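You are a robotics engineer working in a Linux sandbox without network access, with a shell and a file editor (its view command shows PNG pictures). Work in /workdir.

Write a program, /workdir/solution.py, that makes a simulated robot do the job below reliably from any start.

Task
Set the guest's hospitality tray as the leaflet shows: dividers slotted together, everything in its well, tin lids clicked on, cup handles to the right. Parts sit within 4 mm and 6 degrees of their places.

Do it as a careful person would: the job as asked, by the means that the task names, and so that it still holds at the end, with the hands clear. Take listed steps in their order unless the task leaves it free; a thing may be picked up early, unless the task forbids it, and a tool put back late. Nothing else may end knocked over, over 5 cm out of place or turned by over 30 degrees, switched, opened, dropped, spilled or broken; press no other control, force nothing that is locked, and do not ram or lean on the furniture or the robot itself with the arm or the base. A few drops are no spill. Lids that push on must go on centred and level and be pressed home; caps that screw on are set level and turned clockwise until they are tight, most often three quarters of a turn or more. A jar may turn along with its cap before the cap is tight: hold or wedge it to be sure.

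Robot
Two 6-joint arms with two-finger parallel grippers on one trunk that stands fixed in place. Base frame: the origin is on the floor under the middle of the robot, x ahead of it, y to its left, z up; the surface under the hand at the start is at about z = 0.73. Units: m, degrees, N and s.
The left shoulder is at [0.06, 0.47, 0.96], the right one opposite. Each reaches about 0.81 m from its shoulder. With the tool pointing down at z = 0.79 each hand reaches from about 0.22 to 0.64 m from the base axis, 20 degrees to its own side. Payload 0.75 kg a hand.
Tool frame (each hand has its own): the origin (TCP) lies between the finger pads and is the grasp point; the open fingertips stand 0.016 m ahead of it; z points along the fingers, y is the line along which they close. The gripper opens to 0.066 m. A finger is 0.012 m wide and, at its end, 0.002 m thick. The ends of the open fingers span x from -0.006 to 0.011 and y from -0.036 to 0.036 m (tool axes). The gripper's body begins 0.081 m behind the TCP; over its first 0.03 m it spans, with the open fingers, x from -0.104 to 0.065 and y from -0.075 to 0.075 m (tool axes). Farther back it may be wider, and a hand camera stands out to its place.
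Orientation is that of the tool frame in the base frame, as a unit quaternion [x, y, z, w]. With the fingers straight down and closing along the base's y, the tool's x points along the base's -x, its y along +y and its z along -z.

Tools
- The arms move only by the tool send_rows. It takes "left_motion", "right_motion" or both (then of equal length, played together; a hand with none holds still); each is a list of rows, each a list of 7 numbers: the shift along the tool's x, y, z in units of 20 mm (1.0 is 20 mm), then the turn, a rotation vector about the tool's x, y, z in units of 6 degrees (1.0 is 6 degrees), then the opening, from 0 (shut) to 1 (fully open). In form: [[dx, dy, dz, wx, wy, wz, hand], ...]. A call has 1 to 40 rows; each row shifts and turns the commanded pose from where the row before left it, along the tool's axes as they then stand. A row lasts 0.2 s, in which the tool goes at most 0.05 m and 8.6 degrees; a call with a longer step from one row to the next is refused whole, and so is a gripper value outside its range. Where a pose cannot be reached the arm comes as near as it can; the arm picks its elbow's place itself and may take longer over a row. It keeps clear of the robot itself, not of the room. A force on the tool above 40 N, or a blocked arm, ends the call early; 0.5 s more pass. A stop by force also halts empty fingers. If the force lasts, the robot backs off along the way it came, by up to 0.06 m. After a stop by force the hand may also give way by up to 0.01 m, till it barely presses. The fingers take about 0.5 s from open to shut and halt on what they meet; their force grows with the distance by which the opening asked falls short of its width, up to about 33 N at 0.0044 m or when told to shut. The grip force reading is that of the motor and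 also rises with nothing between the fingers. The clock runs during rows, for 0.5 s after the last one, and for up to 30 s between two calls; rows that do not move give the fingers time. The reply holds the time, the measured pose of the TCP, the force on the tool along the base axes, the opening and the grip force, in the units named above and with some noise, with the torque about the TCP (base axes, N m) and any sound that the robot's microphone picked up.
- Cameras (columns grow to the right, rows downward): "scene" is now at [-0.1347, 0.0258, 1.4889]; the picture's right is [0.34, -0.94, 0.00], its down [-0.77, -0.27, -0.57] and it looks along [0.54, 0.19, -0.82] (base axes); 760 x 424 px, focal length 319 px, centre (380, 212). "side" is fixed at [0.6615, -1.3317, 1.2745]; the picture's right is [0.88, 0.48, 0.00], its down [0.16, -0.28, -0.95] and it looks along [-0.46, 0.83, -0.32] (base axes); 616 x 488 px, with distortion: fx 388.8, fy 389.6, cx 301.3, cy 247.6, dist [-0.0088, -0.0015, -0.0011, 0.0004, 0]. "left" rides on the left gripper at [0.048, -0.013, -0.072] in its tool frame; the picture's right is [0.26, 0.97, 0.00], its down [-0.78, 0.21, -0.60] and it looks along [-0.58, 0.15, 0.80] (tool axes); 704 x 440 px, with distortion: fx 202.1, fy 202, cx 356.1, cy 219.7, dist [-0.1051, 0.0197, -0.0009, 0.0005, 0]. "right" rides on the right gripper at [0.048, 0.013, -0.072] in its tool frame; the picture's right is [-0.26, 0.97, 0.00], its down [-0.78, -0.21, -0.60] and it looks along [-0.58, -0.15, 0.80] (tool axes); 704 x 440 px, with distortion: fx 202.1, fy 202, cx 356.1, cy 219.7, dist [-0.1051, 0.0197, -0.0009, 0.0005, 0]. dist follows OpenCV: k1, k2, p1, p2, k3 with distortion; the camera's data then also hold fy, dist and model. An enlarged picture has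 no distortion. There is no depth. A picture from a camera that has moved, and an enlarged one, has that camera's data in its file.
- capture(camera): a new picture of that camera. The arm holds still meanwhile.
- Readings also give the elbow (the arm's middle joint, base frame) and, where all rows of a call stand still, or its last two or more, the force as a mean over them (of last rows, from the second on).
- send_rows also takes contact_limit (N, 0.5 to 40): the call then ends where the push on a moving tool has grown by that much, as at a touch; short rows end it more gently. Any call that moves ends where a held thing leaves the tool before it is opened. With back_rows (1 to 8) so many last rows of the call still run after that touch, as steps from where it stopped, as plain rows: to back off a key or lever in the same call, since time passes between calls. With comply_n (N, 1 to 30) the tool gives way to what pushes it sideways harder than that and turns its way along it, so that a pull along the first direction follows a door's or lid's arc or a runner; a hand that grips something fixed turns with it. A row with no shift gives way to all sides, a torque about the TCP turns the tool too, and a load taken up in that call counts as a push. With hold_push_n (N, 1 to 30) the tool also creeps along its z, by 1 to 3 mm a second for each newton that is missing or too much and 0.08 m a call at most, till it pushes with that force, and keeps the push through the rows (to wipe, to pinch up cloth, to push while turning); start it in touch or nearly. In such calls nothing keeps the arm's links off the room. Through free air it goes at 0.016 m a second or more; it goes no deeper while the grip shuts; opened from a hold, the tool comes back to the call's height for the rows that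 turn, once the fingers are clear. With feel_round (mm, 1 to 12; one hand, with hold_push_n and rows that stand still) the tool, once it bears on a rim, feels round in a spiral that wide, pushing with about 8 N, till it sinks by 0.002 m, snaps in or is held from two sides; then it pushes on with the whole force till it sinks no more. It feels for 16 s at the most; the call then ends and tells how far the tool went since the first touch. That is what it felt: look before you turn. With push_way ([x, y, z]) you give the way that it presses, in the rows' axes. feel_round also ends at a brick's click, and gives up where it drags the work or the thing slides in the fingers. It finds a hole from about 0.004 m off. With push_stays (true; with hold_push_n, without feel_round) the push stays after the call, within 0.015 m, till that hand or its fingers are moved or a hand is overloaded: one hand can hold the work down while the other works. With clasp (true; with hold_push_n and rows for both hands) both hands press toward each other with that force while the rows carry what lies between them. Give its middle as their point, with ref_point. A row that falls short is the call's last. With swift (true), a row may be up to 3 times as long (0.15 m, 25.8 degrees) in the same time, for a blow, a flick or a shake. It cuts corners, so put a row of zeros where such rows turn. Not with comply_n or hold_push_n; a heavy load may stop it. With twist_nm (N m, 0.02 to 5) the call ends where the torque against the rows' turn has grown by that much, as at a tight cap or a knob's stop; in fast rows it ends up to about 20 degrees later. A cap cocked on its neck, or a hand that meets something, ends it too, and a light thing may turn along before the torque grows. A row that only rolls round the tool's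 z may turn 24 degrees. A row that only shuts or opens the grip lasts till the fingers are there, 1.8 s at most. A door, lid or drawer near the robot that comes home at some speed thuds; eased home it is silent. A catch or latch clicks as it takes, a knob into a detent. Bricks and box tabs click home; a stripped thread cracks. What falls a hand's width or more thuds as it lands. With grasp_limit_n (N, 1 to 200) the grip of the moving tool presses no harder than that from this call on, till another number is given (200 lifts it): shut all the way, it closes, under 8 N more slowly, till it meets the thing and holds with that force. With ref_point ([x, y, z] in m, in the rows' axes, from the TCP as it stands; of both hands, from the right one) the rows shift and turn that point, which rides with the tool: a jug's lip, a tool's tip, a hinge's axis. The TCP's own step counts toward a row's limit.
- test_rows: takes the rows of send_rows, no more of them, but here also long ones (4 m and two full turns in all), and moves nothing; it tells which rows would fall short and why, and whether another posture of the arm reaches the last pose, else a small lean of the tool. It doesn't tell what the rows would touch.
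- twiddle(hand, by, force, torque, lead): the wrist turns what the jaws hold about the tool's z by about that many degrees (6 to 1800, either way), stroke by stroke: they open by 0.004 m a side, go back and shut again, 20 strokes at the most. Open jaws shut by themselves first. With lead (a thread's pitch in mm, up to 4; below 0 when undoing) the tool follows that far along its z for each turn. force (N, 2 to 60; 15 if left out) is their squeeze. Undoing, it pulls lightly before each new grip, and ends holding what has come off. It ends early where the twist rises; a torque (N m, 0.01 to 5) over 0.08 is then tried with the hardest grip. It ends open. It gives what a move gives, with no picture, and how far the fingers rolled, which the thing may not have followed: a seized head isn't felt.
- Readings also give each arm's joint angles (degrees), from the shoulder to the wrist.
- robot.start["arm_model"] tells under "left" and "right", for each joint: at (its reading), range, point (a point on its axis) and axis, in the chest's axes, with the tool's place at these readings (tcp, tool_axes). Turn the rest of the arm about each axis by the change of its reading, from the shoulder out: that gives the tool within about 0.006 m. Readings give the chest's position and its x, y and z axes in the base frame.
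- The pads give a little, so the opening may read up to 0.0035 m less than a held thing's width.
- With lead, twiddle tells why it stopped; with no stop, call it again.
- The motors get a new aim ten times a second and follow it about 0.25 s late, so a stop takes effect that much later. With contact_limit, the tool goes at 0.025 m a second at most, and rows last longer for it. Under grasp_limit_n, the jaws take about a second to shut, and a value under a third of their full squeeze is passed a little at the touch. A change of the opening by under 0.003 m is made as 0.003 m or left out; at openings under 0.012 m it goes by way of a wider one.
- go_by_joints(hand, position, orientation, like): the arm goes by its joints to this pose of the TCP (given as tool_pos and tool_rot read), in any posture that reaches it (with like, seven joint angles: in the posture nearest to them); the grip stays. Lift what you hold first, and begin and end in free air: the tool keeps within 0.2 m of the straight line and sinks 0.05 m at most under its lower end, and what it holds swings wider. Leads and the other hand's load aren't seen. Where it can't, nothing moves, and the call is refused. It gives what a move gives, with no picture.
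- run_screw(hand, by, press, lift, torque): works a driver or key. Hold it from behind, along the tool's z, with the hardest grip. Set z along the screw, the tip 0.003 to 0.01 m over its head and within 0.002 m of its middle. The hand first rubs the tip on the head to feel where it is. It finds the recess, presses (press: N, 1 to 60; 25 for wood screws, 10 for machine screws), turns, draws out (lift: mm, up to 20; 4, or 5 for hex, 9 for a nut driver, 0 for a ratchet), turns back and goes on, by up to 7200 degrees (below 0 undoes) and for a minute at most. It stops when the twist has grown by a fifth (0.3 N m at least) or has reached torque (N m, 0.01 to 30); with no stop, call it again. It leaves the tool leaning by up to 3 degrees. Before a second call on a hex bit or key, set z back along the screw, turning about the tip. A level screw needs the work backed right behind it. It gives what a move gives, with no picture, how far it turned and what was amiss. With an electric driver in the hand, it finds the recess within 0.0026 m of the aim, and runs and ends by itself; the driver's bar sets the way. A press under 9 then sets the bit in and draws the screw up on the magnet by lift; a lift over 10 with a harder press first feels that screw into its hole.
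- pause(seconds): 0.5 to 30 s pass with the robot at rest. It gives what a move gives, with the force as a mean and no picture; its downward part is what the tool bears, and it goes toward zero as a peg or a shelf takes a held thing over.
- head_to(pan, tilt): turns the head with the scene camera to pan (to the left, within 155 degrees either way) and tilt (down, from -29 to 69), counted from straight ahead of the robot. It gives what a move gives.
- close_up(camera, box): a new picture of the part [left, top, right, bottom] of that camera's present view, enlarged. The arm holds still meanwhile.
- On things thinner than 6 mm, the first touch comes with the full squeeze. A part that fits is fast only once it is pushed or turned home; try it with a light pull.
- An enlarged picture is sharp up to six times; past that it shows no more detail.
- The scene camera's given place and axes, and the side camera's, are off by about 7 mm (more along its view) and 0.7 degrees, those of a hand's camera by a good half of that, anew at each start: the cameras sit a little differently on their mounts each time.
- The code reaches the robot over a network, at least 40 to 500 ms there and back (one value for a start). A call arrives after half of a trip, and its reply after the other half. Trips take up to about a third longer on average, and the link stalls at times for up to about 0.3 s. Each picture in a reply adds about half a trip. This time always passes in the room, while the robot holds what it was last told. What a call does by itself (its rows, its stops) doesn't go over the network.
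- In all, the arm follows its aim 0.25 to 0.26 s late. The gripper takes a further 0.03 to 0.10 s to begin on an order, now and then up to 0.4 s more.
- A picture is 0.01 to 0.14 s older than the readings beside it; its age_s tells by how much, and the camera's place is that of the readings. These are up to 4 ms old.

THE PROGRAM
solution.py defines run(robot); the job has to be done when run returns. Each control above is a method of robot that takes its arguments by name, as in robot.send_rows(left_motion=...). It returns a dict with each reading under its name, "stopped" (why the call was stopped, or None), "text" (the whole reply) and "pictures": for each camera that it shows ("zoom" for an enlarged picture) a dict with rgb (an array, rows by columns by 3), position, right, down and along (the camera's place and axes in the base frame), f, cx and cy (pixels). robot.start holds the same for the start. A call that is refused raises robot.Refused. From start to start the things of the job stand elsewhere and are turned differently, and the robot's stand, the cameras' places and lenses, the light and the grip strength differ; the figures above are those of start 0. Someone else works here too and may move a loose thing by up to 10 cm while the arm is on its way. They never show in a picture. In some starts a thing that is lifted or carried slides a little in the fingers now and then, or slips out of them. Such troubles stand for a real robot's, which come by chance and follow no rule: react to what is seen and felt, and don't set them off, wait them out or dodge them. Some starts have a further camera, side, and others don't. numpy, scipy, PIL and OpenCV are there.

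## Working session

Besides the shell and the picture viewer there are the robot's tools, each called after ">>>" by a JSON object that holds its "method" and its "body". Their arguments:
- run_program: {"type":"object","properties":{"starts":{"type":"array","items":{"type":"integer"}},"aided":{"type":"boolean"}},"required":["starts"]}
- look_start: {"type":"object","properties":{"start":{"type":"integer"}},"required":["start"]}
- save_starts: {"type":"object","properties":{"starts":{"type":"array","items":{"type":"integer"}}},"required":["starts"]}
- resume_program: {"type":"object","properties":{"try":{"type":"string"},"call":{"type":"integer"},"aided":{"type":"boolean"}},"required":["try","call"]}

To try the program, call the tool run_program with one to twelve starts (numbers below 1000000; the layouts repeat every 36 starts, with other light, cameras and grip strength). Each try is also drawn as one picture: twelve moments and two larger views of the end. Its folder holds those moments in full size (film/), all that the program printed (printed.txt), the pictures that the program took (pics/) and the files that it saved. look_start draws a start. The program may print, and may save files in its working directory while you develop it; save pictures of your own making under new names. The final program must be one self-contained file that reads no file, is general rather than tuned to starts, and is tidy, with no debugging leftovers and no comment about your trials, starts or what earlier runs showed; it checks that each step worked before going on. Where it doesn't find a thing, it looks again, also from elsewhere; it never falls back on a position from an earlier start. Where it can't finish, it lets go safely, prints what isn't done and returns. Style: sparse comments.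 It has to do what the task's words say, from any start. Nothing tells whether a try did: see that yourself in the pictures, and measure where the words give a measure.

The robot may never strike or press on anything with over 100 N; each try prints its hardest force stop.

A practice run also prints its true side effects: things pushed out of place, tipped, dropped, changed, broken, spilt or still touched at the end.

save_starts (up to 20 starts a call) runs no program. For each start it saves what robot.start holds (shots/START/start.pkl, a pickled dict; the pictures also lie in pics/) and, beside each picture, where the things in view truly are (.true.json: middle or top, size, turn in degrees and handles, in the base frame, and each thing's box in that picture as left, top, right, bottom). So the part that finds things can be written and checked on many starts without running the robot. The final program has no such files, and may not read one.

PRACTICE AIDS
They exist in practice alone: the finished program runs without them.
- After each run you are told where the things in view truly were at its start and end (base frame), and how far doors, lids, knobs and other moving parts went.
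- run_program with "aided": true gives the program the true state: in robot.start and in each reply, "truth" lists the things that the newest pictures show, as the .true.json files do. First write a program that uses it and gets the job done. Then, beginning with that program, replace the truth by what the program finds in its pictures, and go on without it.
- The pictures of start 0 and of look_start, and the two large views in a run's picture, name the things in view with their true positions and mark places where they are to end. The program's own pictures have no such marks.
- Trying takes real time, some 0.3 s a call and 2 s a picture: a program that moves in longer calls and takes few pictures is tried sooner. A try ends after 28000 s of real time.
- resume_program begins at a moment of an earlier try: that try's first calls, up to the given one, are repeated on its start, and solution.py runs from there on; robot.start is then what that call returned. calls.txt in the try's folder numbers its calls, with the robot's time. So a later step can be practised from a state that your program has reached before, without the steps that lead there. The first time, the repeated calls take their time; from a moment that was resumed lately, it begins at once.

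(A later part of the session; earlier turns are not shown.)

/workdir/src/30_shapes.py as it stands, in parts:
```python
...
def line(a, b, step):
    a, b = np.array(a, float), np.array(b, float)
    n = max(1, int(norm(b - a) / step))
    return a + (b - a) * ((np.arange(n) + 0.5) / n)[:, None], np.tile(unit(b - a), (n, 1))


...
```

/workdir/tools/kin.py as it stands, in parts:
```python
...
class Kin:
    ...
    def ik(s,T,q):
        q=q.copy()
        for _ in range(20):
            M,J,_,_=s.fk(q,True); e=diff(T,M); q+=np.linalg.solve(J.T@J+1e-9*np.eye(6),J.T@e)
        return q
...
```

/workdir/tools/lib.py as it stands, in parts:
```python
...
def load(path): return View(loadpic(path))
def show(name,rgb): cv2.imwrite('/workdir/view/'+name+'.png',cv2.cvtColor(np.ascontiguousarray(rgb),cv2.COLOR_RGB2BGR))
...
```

```bash
cd /workdir; python3 -c "import matplotlib; print(matplotlib.__version__)"; cat > tools/plot.py <<'EOF'
import numpy as np, cv2
def plot(series,title='',w=300,h=210,dots=True):
    im=np.full((h,w,3),255,np.uint8)
    X=np.concatenate([s[0] for s in series]);Y=np.concatenate([s[1] for s in series])
    x0,x1,y0,y1=X.min(),X.max(),Y.min(),Y.max(); x1+=1e-9;y1+=1e-9
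    f=lambda x,y:(int(35+(x-x0)/(x1-x0)*(w-42)),int(h-18-(y-y0)/(y1-y0)*(h-36)))
    if y0<0<y1: cv2.line(im,f(x0,0),f(x1,0),(200,200,200))
    for k,s in enumerate(series):
        c=[(200,0,0),(0,140,0),(0,0,220),(200,120,0),(150,0,150),(0,150,150)][k%6]; p=[f(a,b) for a,b in zip(s[0],s[1])]
        if len(s)<3:
            for a,b in zip(p,p[1:]): cv2.line(im,a,b,c,1,cv2.LINE_AA)
        if dots:
            for a in p: cv2.circle(im,a,1,c,-1)
    for t,p in((title,(60,11)),('%.2f'%y1,(0,22)),('%.2f'%y0,(0,h-18)),('%.2f'%x0,(30,h-3)),('%.2f'%x1,(w-40,h-3))): cv2.putText(im,t,p,0,0.36,(0,0,0))
    return im
EOF
python3 - <<'EOF'
import sys; sys.path.insert(0,'tools')
from kin import *
from plot import plot
rows=[]
for s in (2,9,13):
    L=pickle.load(open(f'runs/006_start{s}/log.pkl','rb')); st=L[0][1]; D={}
    for h in('right','left'):
        K=Kin(st,h); Q=[];C=[]
        for name,e in L[1:]:
            if e['tag']=='stair_'+h:
                q=K.q(e['state']); Q.append(q); C.append(K.ik(e['cmd'][h],q))
        Q=np.degrees(Q);C=np.degrees(C); D[h]=(Q,C); print(s,h,Q[0].round(1))
    rows.append(np.hstack([plot([(D[h][1][:,j]-D[h][1][0,j],D[h][1][:,j]-D[h][0][:,j]) for h in D],f's{s} j{j} cmd-q vs cmd') for j in range(6)]))
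show('a',np.vstack(rows))
EOF
```

```text
2 right [53.7 36.7 77.1 -0.3 65.8 54. ]
2 left [51.5 32.2 85.2  0.1 62.1 51.4]
9 right [52.9 25.5 97.1 -0.3 57.  53.3]
9 left [58.7 37.4 75.5  0.1 66.5 58.4]
13 right [56.4 34.7 81.  -0.1 63.8 56.4]
13 left [54.  29.7 89.6  0.1 60.3 53.9]Traceback (most recent call last):
  File "<string>", line 1, in <module>
    import matplotlib; print(matplotlib.__version__)
    ^^^^^^^^^^^^^^^^^
ModuleNotFoundError: No module named 'matplotlib'
```

View /workdir/view/a.png

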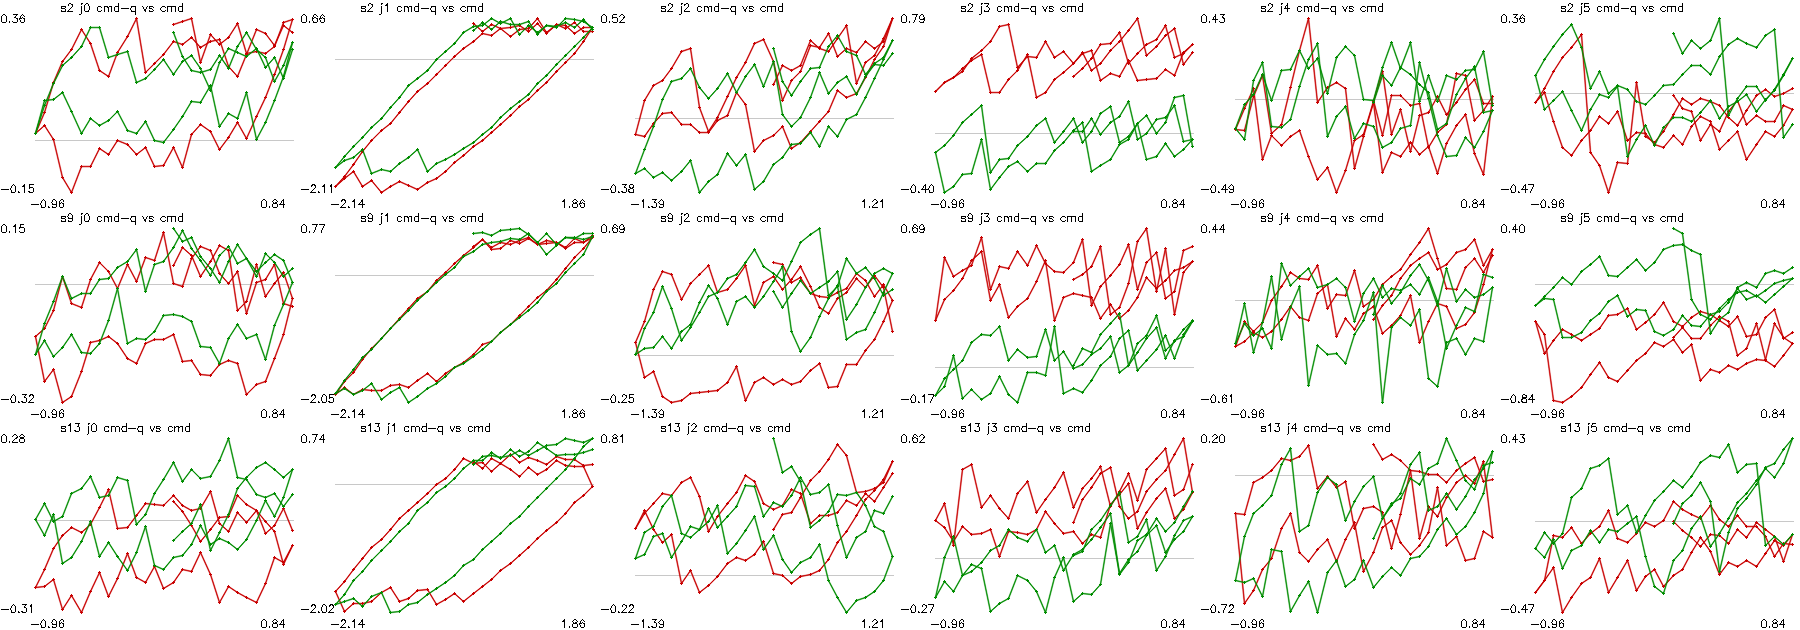

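```bash
cd /workdir; python3 - <<'EOF'
import sys; sys.path.insert(0,'tools')
from kin import *
from plot import plot
rows=[]
for s,h in ((2,'right'),(9,'left'),(13,'right')):
    L=pickle.load(open(f'runs/006_start{s}/log.pkl','rb')); st=L[0][1]
    K=Kin(st,h); Q=[];C=[];E=[]
    for name,e in L[1:]:
        if e['tag']=='stair_'+h:
            q=K.q(e['state']); Q.append(q); C.append(K.ik(e['cmd'][h],q)); E.append(K.res)
    Q=np.degrees(Q);C=np.degrees(C); t=np.arange(len(Q)); print(np.std(E,0).round(1),np.mean(E,0).round(1))
    rows.append(np.hstack([plot([(t,Q[:,j]-C[0,j]),(t,C[:,j]-C[0,j])],f's{s} j{j} q,cmd') for j in range(6)]))
show('a',np.vstack(rows))
EOF
```

```text
[0.6 0.7 0.7 1.2 1.3 0.8 2.6 2.6 2.2 1.1 1.1 1.  0.9 0.9 0.7] [ 0.  -0.1  0.1  0.   0.1  0.   0.2  0.5  0.4  0.3  0.3 -0.   0.1 -0.2  0. ]
[0.7 0.6 0.7 1.3 1.1 0.8 2.5 2.8 3.  0.9 1.  1.  1.  1.1 0.7] [-0.   0.2  0.1 -0.2 -0.2 -0.2 -0.2  0.1 -0.3  0.1  0.1 -0.3  0.3 -0.2  0.2]
[0.6 0.7 0.7 1.1 1.1 0.7 2.7 2.4 2.9 0.9 1.1 1.1 0.8 1.2 0.6] [ 0.   0.   0.1 -0.   0.3  0.3  0.5  0.4  0.8  0.1  0.5  0.1 -0.1 -0.1  0.2]
```

View /workdir/view/a.png

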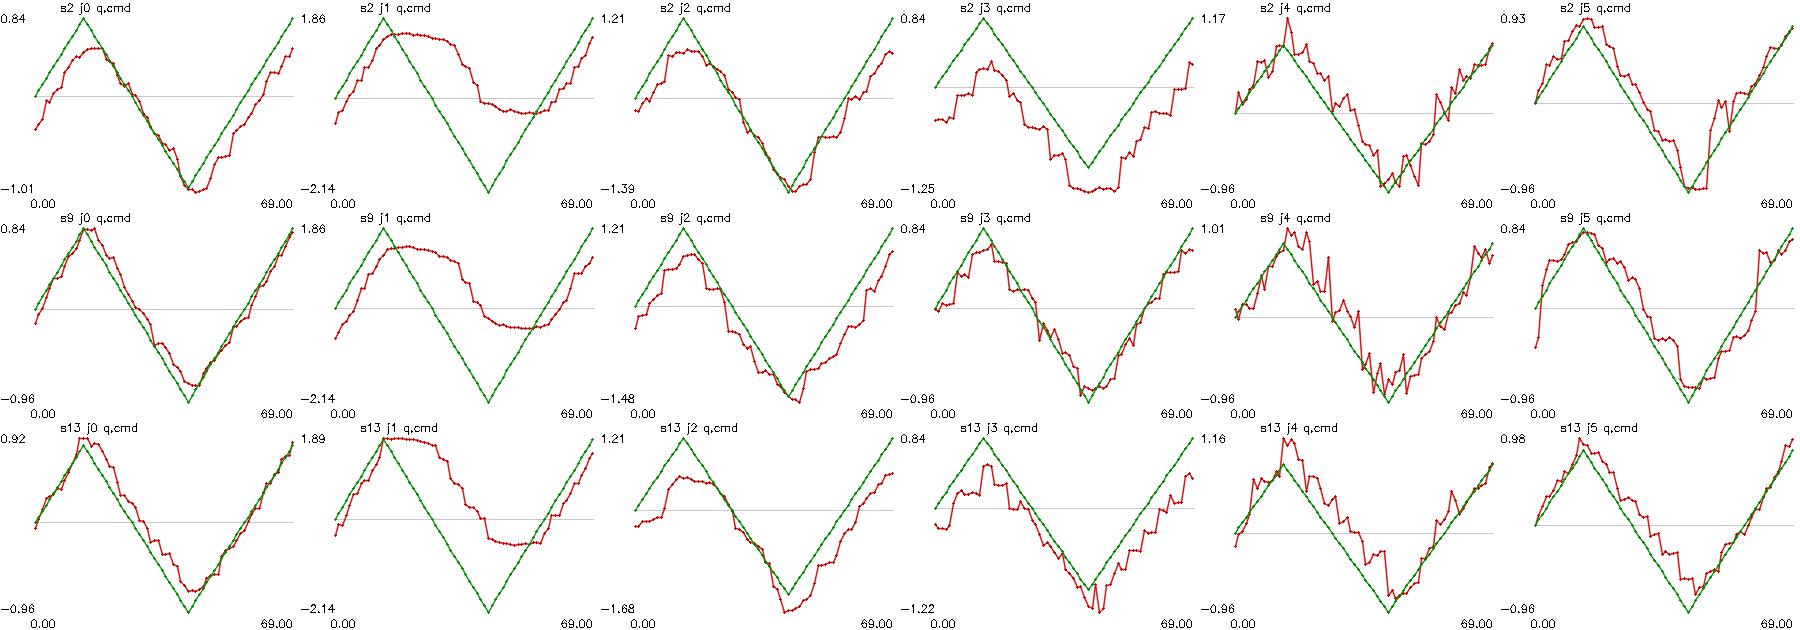

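```bash
cd /workdir && ls -R | head -100
```

```text
.:
exp
pics
runs
shots
solution.py
src
start0
tools
view

./exp:
base.py
fingcal.py
objcal.py
shapes0.py
traycal.py

./pics:

./runs:
003_start4
004_start4
005_start4
006_start13
006_start2
006_start9

./runs/003_start4:
calls.txt
film
film.png
pics
printed.txt
solution.py

./runs/003_start4/film:
00_0s.png
01_0s.png
02_0s.png
03_4s.png
04_4s.png
05_4s.png
06_4s.png
07_4s.png
08_4s.png
09_7s.png
10_7s.png
11_7s.png

./runs/003_start4/pics:
000_left.json
000_left.png
000_right.json
000_right.png
000_scene.json
000_scene.png
000_side.json
000_side.png
003_scene.json
003_scene.png
004_zoom.json
004_zoom.png
005_zoom.json
005_zoom.png
006_zoom.json
006_zoom.png
007_zoom.json
007_zoom.png
008_zoom.json
008_zoom.png
009_zoom.json
009_zoom.png
010_zoom.json
010_zoom.png
011_zoom.json
011_zoom.png
012_zoom.json
012_zoom.png

./runs/004_start4:
calls.txt
film
film.png
log.pkl
out.txt
pics
printed.txt
solution.py

./runs/004_start4/film:
00_0s.png
01_6s.png
02_15s.png
03_20s.png
04_30s.png
05_36s.png
06_46s.png
07_51s.png
```

```bash
cd /workdir && cat src/10_geom.py src/20_view.py
```

```text
import cv2
import numpy as np
from scipy.spatial.transform import Rotation

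MM = 0.001
DEG = np.pi / 180
UP = np.array([0.0, 0.0, 1.0])


def pose(p=(0, 0, 0), R=None):
    T = np.eye(4)
    T[:3, 3] = p
    if R is not None:
        T[:3, :3] = R
    return T


def rot(v):
    return cv2.Rodrigues(np.asarray(v, float))[0]


def rotvec(R):
    return Rotation.from_matrix(R).as_rotvec()


def flat(x, y, z, yaw=0.0):
    return pose((x, y, z), rot((0, 0, yaw)))


def inv(T):
    return pose(-T[:3, :3].T @ T[:3, 3], T[:3, :3].T)


def apply(T, P):
    return np.asarray(P, float) @ T[:3, :3].T + T[:3, 3]


def nudge(T, d):
    """T shifted by d[:3] and turned about its own origin by d[3:], both in the outer frame's axes."""
    return pose(T[:3, 3] + d[:3], rot(d[3:]) @ T[:3, :3])


def gap(A, B):
    """The nudge that takes B to A."""
    return np.r_[A[:3, 3] - B[:3, 3], rotvec(A[:3, :3] @ B[:3, :3].T)]


def raised(T, dz):
    return pose(T[:3, 3] + UP * dz, T[:3, :3])


def yaw_of(T):
    return np.arctan2(T[1, 0], T[0, 0])


def tilt_of(T):
    return np.arccos(np.clip(abs(T[2, 2]), 0, 1))


def wrap(a, period=2 * np.pi):
    return (a + period / 2) % period - period / 2


def unit(v):
    v = np.asarray(v, float)
    return v / np.maximum(np.linalg.norm(v, axis=-1, keepdims=True), 1e-12)


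def norm(v):
    return float(np.linalg.norm(v))


def skew(v):
    return np.array([[0, -v[2], v[1]], [v[2], 0, -v[0]], [-v[1], v[0], 0.0]])


def square(M):
    u, _, v = np.linalg.svd(M)
    return u @ v


def spread(shift, turn):
    """Covariance of a nudge from its deviations in mm and degrees (one number or three each)."""
    return np.diag(np.r_[np.ones(3) * shift * MM, np.ones(3) * turn * DEG] ** 2 + 1e-14)


def carry(lever):
    """Takes a nudge about one point to the same motion about a point that lies `lever` from it."""
    A = np.eye(6)
    A[:3, 3:] = -skew(lever)
    return A


class View:
    """A picture with its camera model and its edge images."""

    def __init__(self, pic):
        self.rgb = np.ascontiguousarray(pic["rgb"])
        self.h, self.w = self.rgb.shape[:2]
        self.f = np.array([pic["f"], pic.get("fy", pic["f"])], float)
        self.c = np.array([pic["cx"], pic["cy"]], float) - 0.5
        self.dist = np.array(pic["dist"], float) if pic.get("dist") is not None else None
        self.told = pose(pic["position"], square(np.array([pic["right"], pic["down"], pic["along"]], float).T))
        self.T = self.told
        self.blind = np.zeros((self.h, self.w), np.uint8)
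        self.grad = None
        self.maps = {}

    def pixels(self, P):
        """Points in the camera's frame to pixels."""
        z = np.maximum(P[..., 2:], 1e-3)
        xy = P[..., :2] / z
        if self.dist is not None:
            k1, k2, p1, p2, k3 = self.dist
            xy = xy * np.minimum(1, 3.2 / np.maximum(np.linalg.norm(xy, axis=-1, keepdims=True), 1e-9))
            x, y = xy[..., 0], xy[..., 1]
            r = x * x + y * y
            g = 1 + r * (k1 + r * (k2 + r * k3))
            xy = np.stack([x * g + 2 * p1 * x * y + p2 * (r + 2 * x * x), y * g + p1 * (r + 2 * y * y) + 2 * p2 * x * y], -1)
        return xy * self.f + self.c

    def project(self, P):
        return self.pixels(apply(inv(self.T), P))

    def rays(self, uv):
        """Pixels to directions in the camera's frame."""
        want = (np.asarray(uv, float) - self.c) / self.f
        d = np.concatenate([want, np.ones(want.shape[:-1] + (1,))], -1)
        if self.dist is not None:
            for _ in range(25):
                d[..., :2] += 0.9 * (want - (self.pixels(d) - self.c) / self.f)
        return d

    def on_plane(self, uv, z):
        d = self.rays(uv) @ self.T[:3, :3].T
        return self.T[:3, 3] + d * ((z - self.T[2, 3]) / np.minimum(d[..., 2:], -1e-6))

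    def inside(self, uv, margin=2):
        return (uv[..., 0] >= margin) & (uv[..., 0] < self.w - 1 - margin) & (uv[..., 1] >= margin) & (uv[..., 1] < self.h - 1 - margin)

    def clear(self, uv, mask=None, margin=3):
        """Which pixels are in the picture and not hidden."""
        ok = self.inside(uv, margin)
        u, v = np.where(ok[..., None], np.rint(uv), 0).astype(int).reshape(-1, 2).T
        return ok & ((self.blind if mask is None else mask)[v, u] == 0).reshape(ok.shape)

    def cover(self, mask, P, grow=0):
        """Paints the hull of points (camera frame) into a mask."""
        P = P[P[:, 2] > 0.004]
        if len(P) < 3:
            return
        hull = cv2.convexHull(np.clip(self.pixels(P), -4000, 4000).astype(np.int32))
        cv2.fillConvexPoly(mask, hull, 1)
        if grow > 0:
            cv2.polylines(mask, [hull], True, 1, 2 * int(grow) + 1)

    def gradients(self):
        if self.grad is None:
            x = np.sqrt(self.rgb.astype(np.float32) + 6) * 16
            mix = np.array([[0.33, 0.4, 0.27], [0.9, -0.9, 0], [0.4, 0.4, -0.8]], np.float32)
            x = cv2.GaussianBlur(cv2.transform(x, mix), (0, 0), 0.8)
            self.grad = [cv2.Scharr(x, cv2.CV_32F, 1, 0, scale=1 / 32), cv2.Scharr(x, cv2.CV_32F, 0, 1, scale=1 / 32)]
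            self.noise = max(0.35, float(np.median(np.linalg.norm(self.grad[0][::3, ::3], axis=-1))))
        return self.grad

    def edge_maps(self, blur):
        """How much of an edge there is near each pixel, for eight directions."""
        if 0 not in self.maps:
            gx, gy = self.gradients()
            xx, xy, yy = (cv2.GaussianBlur((a * b).sum(-1), (0, 0), 0.8) for a, b in ((gx, gx), (gx, gy), (gy, gy)))
            maps = []
            for a in np.arange(8) * np.pi / 8:
                c, s = np.float32(np.cos(a)), np.float32(np.sin(a))
                along = np.sqrt(np.maximum(c * c * xx + 2 * c * s * xy + s * s * yy, 0))
                across = np.sqrt(np.maximum(s * s * xx - 2 * c * s * xy + c * c * yy, 0))
                e = np.maximum(along - 1.7 * across - 0.5 * self.noise, 0)
                maps.append(e / (e + 2.0 * self.noise + 1.0))
            self.maps[0] = maps
        if blur not in self.maps:
            k = np.ones((2 * int(blur * 0.6) + 1,) * 2, np.uint8)
            self.maps[blur] = np.array([cv2.GaussianBlur(cv2.dilate(m, k), (0, 0), blur * 0.7) for m in self.maps[0]])
        return self.maps[blur]

    def edges(self, uv, n, reach):
        """Offset along n from each pixel to the edge that best matches it, and that edge's weight."""
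        gx, gy = self.gradients()
        s = np.arange(-reach - 0.5, reach + 0.6, 0.5)
        t = np.stack([-n[:, 1], n[:, 0]], -1)
        nx, ny = n[:, 0, None, None], n[:, 1, None, None]
        ax = ay = 0
        for k in (-1.3, 0, 1.3):
            at = (uv[:, None] + k * t[:, None] + s[None, :, None] * n[:, None]).astype(np.float32)
            ax = ax + cv2.remap(gx, at, None, cv2.INTER_CUBIC, borderMode=cv2.BORDER_REPLICATE) / 3
            ay = ay + cv2.remap(gy, at, None, cv2.INTER_CUBIC, borderMode=cv2.BORDER_REPLICATE) / 3
        e = np.linalg.norm(ax * nx + ay * ny, axis=-1)
        across = np.linalg.norm(ay * nx - ax * ny, axis=-1)[:, 1:-1]
        lo, mid, hi = e[:, :-2], e[:, 1:-1], e[:, 2:]
        peak = (mid >= lo) & (mid > hi) & (mid > 1.5 * self.noise) & (across < 0.55 * mid + 0.3 * self.noise)
        strength = mid / (mid + 3 * self.noise + 2)
        score = peak * strength ** 2 * np.exp(-(s[1:-1] / (0.8 * reach)) ** 2)
        i, j = np.arange(len(uv)), score.argmax(1)
        curve = np.minimum(lo[i, j] - 2 * mid[i, j] + hi[i, j], -1e-6)
        offset = s[j + 1] + np.clip(0.25 * (lo[i, j] - hi[i, j]) / curve, -0.3, 0.3)
        return offset, (score[i, j] > 0) * strength[i, j]


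class Fit:
    """Where a shape is, in a frame of the caller's choice, with its covariance and how well it matched."""

    def __init__(self, T, cov, info, match, count, rms):
        self.T, self.cov, self.info, self.match, self.count, self.rms = T, cov, info, match, count, rms

    def good(self, match=0.55, count=25):
        return self.match >= match and self.count >= count


def sample(shape, T, view, C, mask, step):
    """The visible edge points of a shape at T for a camera at C: pixels, normals, and their change with a nudge."""
    to_cam = inv(C) @ T
    P, t = shape.outline(inv(to_cam)[:3, 3], step)
    Pc = apply(to_cam, P)
    uv = view.pixels(Pc)
    ok = view.clear(uv, mask) & (Pc[:, 2] > 0.01)
    P, t, Pc, uv = P[ok], t[ok] @ to_cam[:3, :3].T, Pc[ok], uv[ok]
    D = np.stack([view.pixels(Pc + 1e-5 * C[k, :3]) - uv for k in range(3)], -1) / 1e-5
    d = unit(view.pixels(Pc + 1e-5 * t) - uv)
    J = np.concatenate([D, np.cross((P @ T[:3, :3].T)[:, None], D)], -1)
    return uv, np.stack([-d[:, 1], d[:, 0]], -1), J


def step_for(shape, T, view, C, pixels):
    return max(0.4 * MM, pixels * max(norm(T[:3, 3] - C[:3, 3]), 0.07) / view.f[0], shape.size / 150)


def search(shape, T, cov, view, C, mask, keep=3):
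    """Coarse search for the poses within cov that lie on most edges."""
    rng = np.random.default_rng(1)
    uv, n, J = sample(shape, T, view, C, mask, step_for(shape, T, view, C, 4))
    if len(uv) < 10:
        return [T]
    pick = rng.permutation(len(uv))[:220]
    uv, n, J = uv[pick], n[pick], J[pick]
    way = np.rint(np.arctan2(n[:, 1], n[:, 0]) / (np.pi / 8)).astype(int) % 8
    L = np.linalg.cholesky(cov)
    B = (J @ L).reshape(-1, 6)
    size, axes = np.linalg.eigh(B.T @ B / len(uv))
    size = np.sqrt(np.maximum(size, 1e-9))
    L, B = L @ axes, (B @ axes).astype(np.float32)

    def score(x, blur):
        p = uv.astype(np.float32) + (x.astype(np.float32) @ B.T).reshape(len(x), -1, 2) + 0.5
        u, v = np.clip(p[..., 0], 0, view.w - 1).astype(np.int32), np.clip(p[..., 1], 0, view.h - 1).astype(np.int32)
        return view.edge_maps(blur)[way, v, u].mean(1) - 0.006 * (x * x).sum(1)

    x = rng.normal(size=(3000, 6)) * np.where(size > 0.4 * size.max(), 1.4, 0.7)
    seeds = None
    for blur in [b for b in (8, 4, 2) if b < size.max() * 0.7] + [1]:
        for _ in range(2):
            order = np.argsort(-score(x, blur))
            seeds = x[order[:1]]
            for i in order[1:400]:
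                if len(seeds) < 12 and np.linalg.norm((seeds - x[i]) * size, axis=1).min() > 1.5 * blur:
                    seeds = np.vstack([seeds, x[i]])
            x = np.repeat(seeds, 1500 // len(seeds), 0)
            x = np.vstack([seeds, x + rng.normal(size=x.shape) * np.minimum(0.6 * blur / size, 0.6) * rng.random((len(x), 1))])
    far = [s for i, s in enumerate(seeds) if all(norm((s - o) * size) > 3 for o in seeds[:i])]
    return [nudge(T, L @ s) for s in far[:keep]]


def refine(shape, T, prior, cov, sights, reaches=(5, 3, 2, 2)):
    """Pulls a shape's edges onto those of one or more pictures; sights are (view, camera pose, mask)."""
    P = np.linalg.inv(cov)
    for reach in reaches:
        A, r, w = [], [], []
        for view, C, mask in sights:
            uv, n, J = sample(shape, T, view, C, mask, step_for(shape, T, view, C, 3))
            if len(uv):
                offset, weight = view.edges(uv, n, reach)
                A.append(np.einsum("ni,nij->nj", n, J))
                r.append(offset)
                w.append(weight)
        if not A:
            return Fit(prior, cov, np.zeros((6, 6)), 0.0, 0, 9.0)
        A, r, w = np.vstack(A), np.concatenate(r), np.concatenate(w)
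        # Neighbouring edge points share their errors, so many of them count for less than their number.
        worth = 1 / (0.25 * (2 + len(r) / 40))
        d, off = np.zeros(6), gap(T, prior)
        for scale in (0.6, 0.4, 0.3, 0.25, 0.25):
            k = w / (1 + ((r - A @ d) / (scale * reach)) ** 2) ** 2 * worth
            info = A.T @ (A * k[:, None])
            d = np.linalg.solve(info + P, A.T @ (k * r) - P @ off)
        T = nudge(T, d)
    left = np.abs(r - A @ d)
    hit = (w > 0) & (left < 1.0)
    rms = float(np.sqrt(np.mean(left[hit] ** 2))) if hit.any() else 9.0
    return Fit(T, np.linalg.inv(info + P), info, float(hit.mean()), int(hit.sum()), rms)


def locate(shape, prior, cov, sights, keep=3):
    """Search in the first picture, then refine in all."""
    P = np.linalg.inv(cov)
    fits = [refine(shape, T, prior, cov, sights) for T in search(shape, prior, cov, *sights[0], keep=keep)]
    return max(fits, key=lambda f: f.match - 0.003 * gap(f.T, prior) @ P @ gap(f.T, prior))
```

```bash
cd /workdir && cat src/30_shapes.py tools/lib.py tools/kin.py exp/shapes0.py
```

```text
def ring(r, z, step, x=0.0, y=0.0):
    """Points of a level circle, their tangents and their outward directions."""
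    a = np.linspace(0, 2 * np.pi, max(12, int(2 * np.pi * r / step)), endpoint=False)
    out = np.stack([np.cos(a), np.sin(a), 0 * a], -1)
    return out * r + (x, y, z), np.cross(UP, out), out


def line(a, b, step):
    a, b = np.array(a, float), np.array(b, float)
    n = max(1, int(norm(b - a) / step))
    return a + (b - a) * ((np.arange(n) + 0.5) / n)[:, None], np.tile(unit(b - a), (n, 1))


def joined(parts):
    return np.vstack([p[0] for p in parts]), np.vstack([p[1] for p in parts])


class TrayShape:
    """The tray in its own frame: x to the guest's right, y away from the guest, z up from the table."""

    size = 0.36
    g = dict(hx=180.0, hy=110.0, rim=24.5, ix=172.5, iy=102.5, floor=7.55, foam=14.0, block=24.0,
             gy=14.3, gx=82.05, gw=2.55, gw2=2.6, bx0=87.1, bx1=170.2, by0=-99.8, by1=-3.65,
             back=59.25, b1=-140.0, b2=-76.0, t1=-13.0, t2=48.0, bowl=128.0, rb=27.78, rt=24.8, rs=25.0,
             s1=-116.0, s2=24.0, sy=-44.75, rsa=29.0, mx=-46.0, m1=-7.75, m2=-82.75, rm=13.65,
             c1=107.1, c2=149.1, cy1=-23.7, cy2=-77.7, rc=13.54, ox=179.6, oy=109.5, oz=24.95)

    def outline(self, eye, step):
        g = {k: v * MM for k, v in self.g.items()}
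        globals().update({"_" + k: v for k, v in g.items()})
        wells = [(_b1, _back, _rb), (_b2, _back, _rb), (_t1, _back, _rt), (_t2, _back, _rt), (_bowl, _back, _rs),
                 (_s1, _sy, _rsa), (_s2, _sy, _rsa), (_mx, _m1, _rm), (_mx, _m2, _rm)]
        holes = [(x, y, _rc) for x in (_c1, _c2) for y in (_cy1, _cy2)]
        low, high, rim = [], [], []
        for group, parts, top, bottom in ((wells, low, _foam, _floor), (holes, high, _block, _foam)):
            for x, y, r in group:
                parts.append(ring(r, top, step, x, y))
                P, t, out = ring(r, bottom, step, x, y)
                up = P + (eye - P) * (top - bottom) / (eye[2] - bottom)
                ok = np.hypot(up[:, 0] - x, up[:, 1] - y) < r - 0.3 * MM
                parts.append((P[ok], t[ok]))
        for s in (-1, 1):
            for a, b in ((-_ix + 8 * MM, _gx - 4 * MM), (_gx + 4 * MM, _ix - 8 * MM)):
                low.append(line((a, _gy + s * _gw, _foam), (b, _gy + s * _gw, _foam), step))
            for a, b in ((-_iy, _gy - 4 * MM), (_gy + 4 * MM, _iy)):
                low.append(line((_gx + s * _gw2, a, _foam), (_gx + s * _gw2, b, _foam), step))
            low.append(line((-_ix, s * _iy, _foam), (_gx, s * _iy, _foam), step))
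            low.append(line((s * _ix, _gy + 12 * MM, _foam), (s * _ix, _iy, _foam), step))
            rim.append(line((-_ix, s * _iy, _rim), (_ix, s * _iy, _rim), step))
            rim.append(line((s * _ix, -_iy, _rim), (s * _ix, _iy, _rim), step))
            if s * eye[1] < _hy:
                rim.append(line((-_hx, s * _oy, _oz), (_hx, s * _oy, _oz), step))
            if s * eye[0] < _hx:
                rim.append(line((s * _ox, -_hy, _oz), (s * _ox, _hy, _oz), step))
        low.append(line((-_ix, -_iy, _foam), (-_ix, _gy - 12 * MM, _foam), step))
        corners = [(_bx0, _by0, _block), (_bx1, _by0, _block), (_bx1, _by1, _block), (_bx0, _by1, _block)]
        high += [line(corners[i - 1], corners[i], step) for i in range(4)]
        P, t = joined(low)
        ok = np.ones(len(P), bool)
        for z in (_foam + 2 * MM, 0.5 * (_foam + _block), _block):
            Q = P + (eye - P) * ((z - P[:, 2:]) / (eye[2] - P[:, 2:]))
            ok &= ~((Q[:, 0] > _bx0 - MM) & (Q[:, 0] < _bx1 + MM) & (Q[:, 1] > _by0 - MM) & (Q[:, 1] < _by1 + MM))
        P, t = joined([(P[ok], t[ok])] + high)
        Q = P + (eye - P) * ((_rim - P[:, 2:]) / (eye[2] - P[:, 2:]))
        ok = (np.abs(Q[:, 0]) < _ix - 0.5 * MM) & (np.abs(Q[:, 1]) < _iy - 0.5 * MM)
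        return joined([(P[ok], t[ok])] + rim)


class Turned:
    """A round thing, from its foot up: outer profile, circles that show as edges, spans whose flanks show (mm)."""

    def __init__(self, profile, circles, flanks=(), sunk=()):
        self.profile = np.array(profile, float) * MM
        self.circles = np.array([(*c, 0, 0)[:4] for c in circles], float) * MM
        self.flanks = np.array(flanks, float).reshape(-1, 2) * MM
        self.sunk = np.array(sunk, float).reshape(-1, 4) * MM
        self.radius, self.height = self.profile.max(0)
        self.size = max(2 * self.radius, self.height)
        self.levels = np.unique(np.r_[np.linspace(0, self.height, 14), self.profile[:, 1]])
        self.skin = np.vstack([ring(r, z, r * 0.35)[0] for r, z in self.profile])

    def width(self, z):
        return np.interp(z, self.profile[:, 1], self.profile[:, 0])

    def hides(self, P, eye):
        rise = eye[2] - P[:, 2:]
        s = (self.levels - P[:, 2:]) / np.where(np.abs(rise) < 1e-6, 1e-6, rise)
        Q = P[:, None, :2] + s[..., None] * (eye[:2] - P[:, None, :2])
        return ((s > 1e-4) & (s < 1) & (np.linalg.norm(Q, axis=-1) < self.width(self.levels) - 0.25 * MM)).any(1)

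    def outline(self, eye, step):
        parts = []
        for r, z, round_r, round_z in self.circles:
            P, t, out = ring(r, z, step)
            ok = ~self.hides(P, eye)
            a = np.arctan2(np.abs(((eye - P) * out).sum(1)), abs(eye[2] - z))[:, None]
            parts.append(((P + out * round_r * (np.cos(a) - 1) + UP * round_z * (np.sin(a) - 1))[ok], t[ok]))
        far, way = np.hypot(*eye[:2]), np.arctan2(eye[1], eye[0])
        for z0, z1 in self.flanks:
            n = max(2, int((z1 - z0) / step / 1.3))
            z = z0 + (z1 - z0) * (np.arange(n) + 0.5) / n
            r, slope = self.width(z), (self.width(z + 0.3 * MM) - self.width(z - 0.3 * MM)) / (0.6 * MM)
            c = (r + slope * (eye[2] - z)) / max(far, 1e-6)
            z, r, slope, c = (v[np.abs(c) < 0.95] for v in (z, r, slope, c))
            for side in (-1, 1):
                a = way + side * np.arccos(c)
                P = np.stack([r * np.cos(a), r * np.sin(a), z], -1)
                ok = ~self.hides(P, eye)
                parts.append((P[ok], unit(np.cross(np.stack([np.cos(a), np.sin(a), -slope], -1), eye - P))[ok]))
        for r, z, mouth, top in self.sunk:
            P, t, _ = ring(r, z, step)
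            Q = P + (eye - P) * (top - z) / max(eye[2] - z, 1e-3)
            ok = np.hypot(Q[:, 0], Q[:, 1]) < mouth - 0.3 * MM
            parts.append((P[ok], t[ok]))
        return joined(parts)
import glob, json, pickle, sys
for f in sorted(glob.glob('/workdir/src/*.py')):
    exec(compile(open(f).read(), f, 'exec'), globals())
np.set_printoptions(precision=4, suppress=True, linewidth=200)
def loadpic(path):
    p=json.load(open(path.replace('.png','.json')))
    p['rgb']=cv2.cvtColor(cv2.imread(path),cv2.COLOR_BGR2RGB)
    return p
def load(path): return View(loadpic(path))
def show(name,rgb): cv2.imwrite('/workdir/view/'+name+'.png',cv2.cvtColor(np.ascontiguousarray(rgb),cv2.COLOR_RGB2BGR))
def overlay(view,items,k=1.5,gamma=0.7,crop=None):
    im=cv2.resize((255*(view.rgb/255.)**gamma).astype(np.uint8),None,fx=k,fy=k,interpolation=cv2.INTER_CUBIC)
    for shape,T,C,mask in items:
        uv,n,J=sample(shape,T,view,C,mask,step_for(shape,T,view,C,3))
        if not len(uv): continue
        o,w=view.edges(uv,n,2)
        for p,a,b in zip(uv,o,w):
            cv2.circle(im,tuple(np.rint(((p+0.5)*k-0.5)*16).astype(int)),10,(0,255,0) if b>0 and abs(a)<1 else (255,0,0),-1,cv2.LINE_AA,4)
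    if crop: im=im[int(crop[1]*k):int(crop[3]*k),int(crop[0]*k):int(crop[2]*k)]
    return im
def grid(ims,cols=2):
    h=max(i.shape[0] for i in ims); w=max(i.shape[1] for i in ims); rows=(len(ims)+cols-1)//cols
    M=np.zeros((rows*h,cols*w,3),np.uint8)
    for k,i in enumerate(ims): M[(k//cols)*h:(k//cols)*h+i.shape[0],(k%cols)*w:(k%cols)*w+i.shape[1]]=i
    return M
def mmdeg(d): return np.r_[d[:3]/MM,d[3:]/DEG].round(2)
from cam import *
def rot(a,t):
    K=np.array([[0,-a[2],a[1]],[a[2],0,-a[0]],[-a[1],a[0],0]]); return np.eye(3)+np.sin(t)*K+(1-np.cos(t))*K@K
class Kin:
    def __init__(s,start,h):
        m=start['arm_model'][h]; j=[0,1,3,4,5,6]; s.h=h
        s.at=np.radians(m['at'])[j]; s.pt=np.array(m['point'])[j]+start['chest position']; s.ax=np.array(m['axis'])[j]
        s.ax/=np.linalg.norm(s.ax,axis=1)[:,None]
        u,_,v=np.linalg.svd(np.array(m['tool_axes']).T); s.T0=pose(np.array(m['tcp'])+start['chest position'],u@v)
    def fk(s,q,full=False):
        T=np.eye(4); P=[];A=[]
        for i in range(6):
            P.append(T[:3,:3]@s.pt[i]+T[:3,3]); A.append(T[:3,:3]@s.ax[i])
            R=rot(s.ax[i],q[i]-s.at[i]); T=T@pose(s.pt[i]-R@s.pt[i],R)
        T=T@s.T0
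        if not full: return T
        P=np.array(P);A=np.array(A)
        return T,np.vstack([np.cross(A,T[:3,3]-P).T,A.T]),P,A
    def ik(s,T,q):
        q=q.copy()
        for _ in range(20):
            M,J,_,_=s.fk(q,True); e=diff(T,M); q+=np.linalg.solve(J.T@J+1e-9*np.eye(6),J.T@e)
        return q
    def q(s,st):
        h=s.h; q0=np.radians(st[h+'_joint angles'])[[0,1,3,4,5,6]]; q=q0.copy()
        T=pose(st[h+'_tool_pos'],Rot.from_quat(st[h+'_tool_rot']).as_matrix())
        w=np.r_[[1/5e-5]*3,[1/6e-4]*3]
        for _ in range(3):
            M,J,P,A=s.fk(q,True)
            Je=np.zeros((3,6)); Je[:,:2]=np.cross(A[:2],P[2]-P[:2]).T
            H=np.vstack([J*w[:,None],Je/1e-4,np.eye(6)/5e-4]); r=np.r_[diff(T,M)*w,(st[h+'_elbow']-P[2])/1e-4,(q0-q)/5e-4]
            q+=np.linalg.lstsq(H,r,rcond=None)[0]
        s.res=r
        return q
def diff(A,B): return np.r_[A[:3,3]-B[:3,3],Rot.from_matrix(A[:3,:3]@B[:3,:3].T).as_rotvec()]
class NS:
    def __init__(s,d): s.__dict__.update(d)
DEF={
'cap':(dict(r0=11,r1=13.1,z1=26.8,R=16,H=28.6,a=11.28,b=9.9,c=4.45),lambda g:Turned([(g.r0,0),(g.r1,g.z1-.01),(g.R,g.z1),(g.R,g.H)],[(g.r0,0),(g.R,g.z1),(g.R,g.H),(g.a,g.H),(g.b,g.H),(g.c,g.H)],[(1,25)]),('R',)),
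'milk':(dict(r0=12.3,r1=13.8,z1=24.5,R=16,rb=15.3,H=26.5,a=11.28,b=9.9,c=4.45),lambda g:Turned([(g.r0,0),(g.r1,g.z1-.01),(g.R,g.z1),(g.R,g.H)],[(g.r0,0),(g.R,g.z1),(g.rb,g.H),(g.a,g.H),(g.b,g.H),(g.c,g.H)],[(1,22)]),('a',)),
'tin':(dict(R=24,z1=50,rn=22.3,H=60,r0=24,f=0.5,z2=50,ri=21.5),lambda g:Turned([(g.R,0),(g.R,g.z1),(g.rn,g.z1+.01),(g.rn,g.H)],[(g.R,0,.5,-.5),(g.rn,g.z1+.02),(g.rn,g.H,g.f,g.f)],[(1,48),(53,59)]),('R',)),
'lid':(dict(R=24.2,H=14.5,r0=24.1,f=0.8),lambda g:Turned([(g.r0,0),(g.R,g.H)],[(g.r0,0),(g.R,g.H,g.f,g.f)],[(1,13)]),()),
'cup':(dict(r0=19.5,r1=20.5,r2=24.8,r3=26.9,r4=28.8,R=29.3,H=56,ri=26.2),lambda g:Turned([(g.r0,0),(g.r1,5),(g.r2,11),(g.r3,20),(g.r4,35),(g.R,g.H)],[(g.r0,0),(g.R,g.H),(g.ri,g.H)],[(6,54)]),('H',)),
'bowl':(dict(r0=24,r1=24.3,r2=26.2,r3=27.3,R=28,H=46,ri=24.9),lambda g:Turned([(g.r0,0),(g.r1,7),(g.r2,15),(g.r3,27),(g.R,g.H)],[(g.r0,0),(g.R,g.H),(g.ri,g.H)],[(1,44)]),('R',)),
'slid':(dict(r0=23,z1=5.5,R=28,z2=8.5,z3=13,rk=6.5,rk2=7.4,H=28,f=0.7,fk=2.),lambda g:Turned([(g.r0,0),(g.r0,g.z1-.01),(g.R,g.z1),(g.R,g.z2),(g.rk,g.z3),(g.rk2,g.H)],[(g.R,g.z1),(g.R,g.z2,g.f,g.f),(g.rk2,g.H,g.fk,g.fk)],[(15,25)]),('R','H')),
'saucer':(dict(r0=28,z1=18.5,R=53.5,H=20.3,ri=22.3,zi=12.4,zf=8,rf=21.5,f=0.5),lambda g:Turned([(g.r0,0),(g.r0,7),(g.R,g.z1),(g.R,g.H)],[(g.R,g.H,g.f,g.f)],[],[(g.ri,g.zi,g.R,g.H),(g.rf,g.zf,g.ri,g.zi)]),('R',)),
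'bottle':(dict(R=26.8,za=30,zb=38.5,zc=71.5,z1=94,r2=21,r3=13,z3=128,zk=137,rc=15,H=152,f=1.),lambda g:Turned([(g.R,0),(g.R,g.z1),(g.r2,115),(g.r3,g.z3),(g.r3,g.zk-.01),(g.rc,g.zk),(g.rc,g.H)],[(g.R,0,2,-2),(g.R,g.za),(g.R,g.zb),(g.R,g.zc),(g.rc,g.zk),(g.rc,g.H,g.f,g.f)],[(5,130),(143,153)]),()),
}
```

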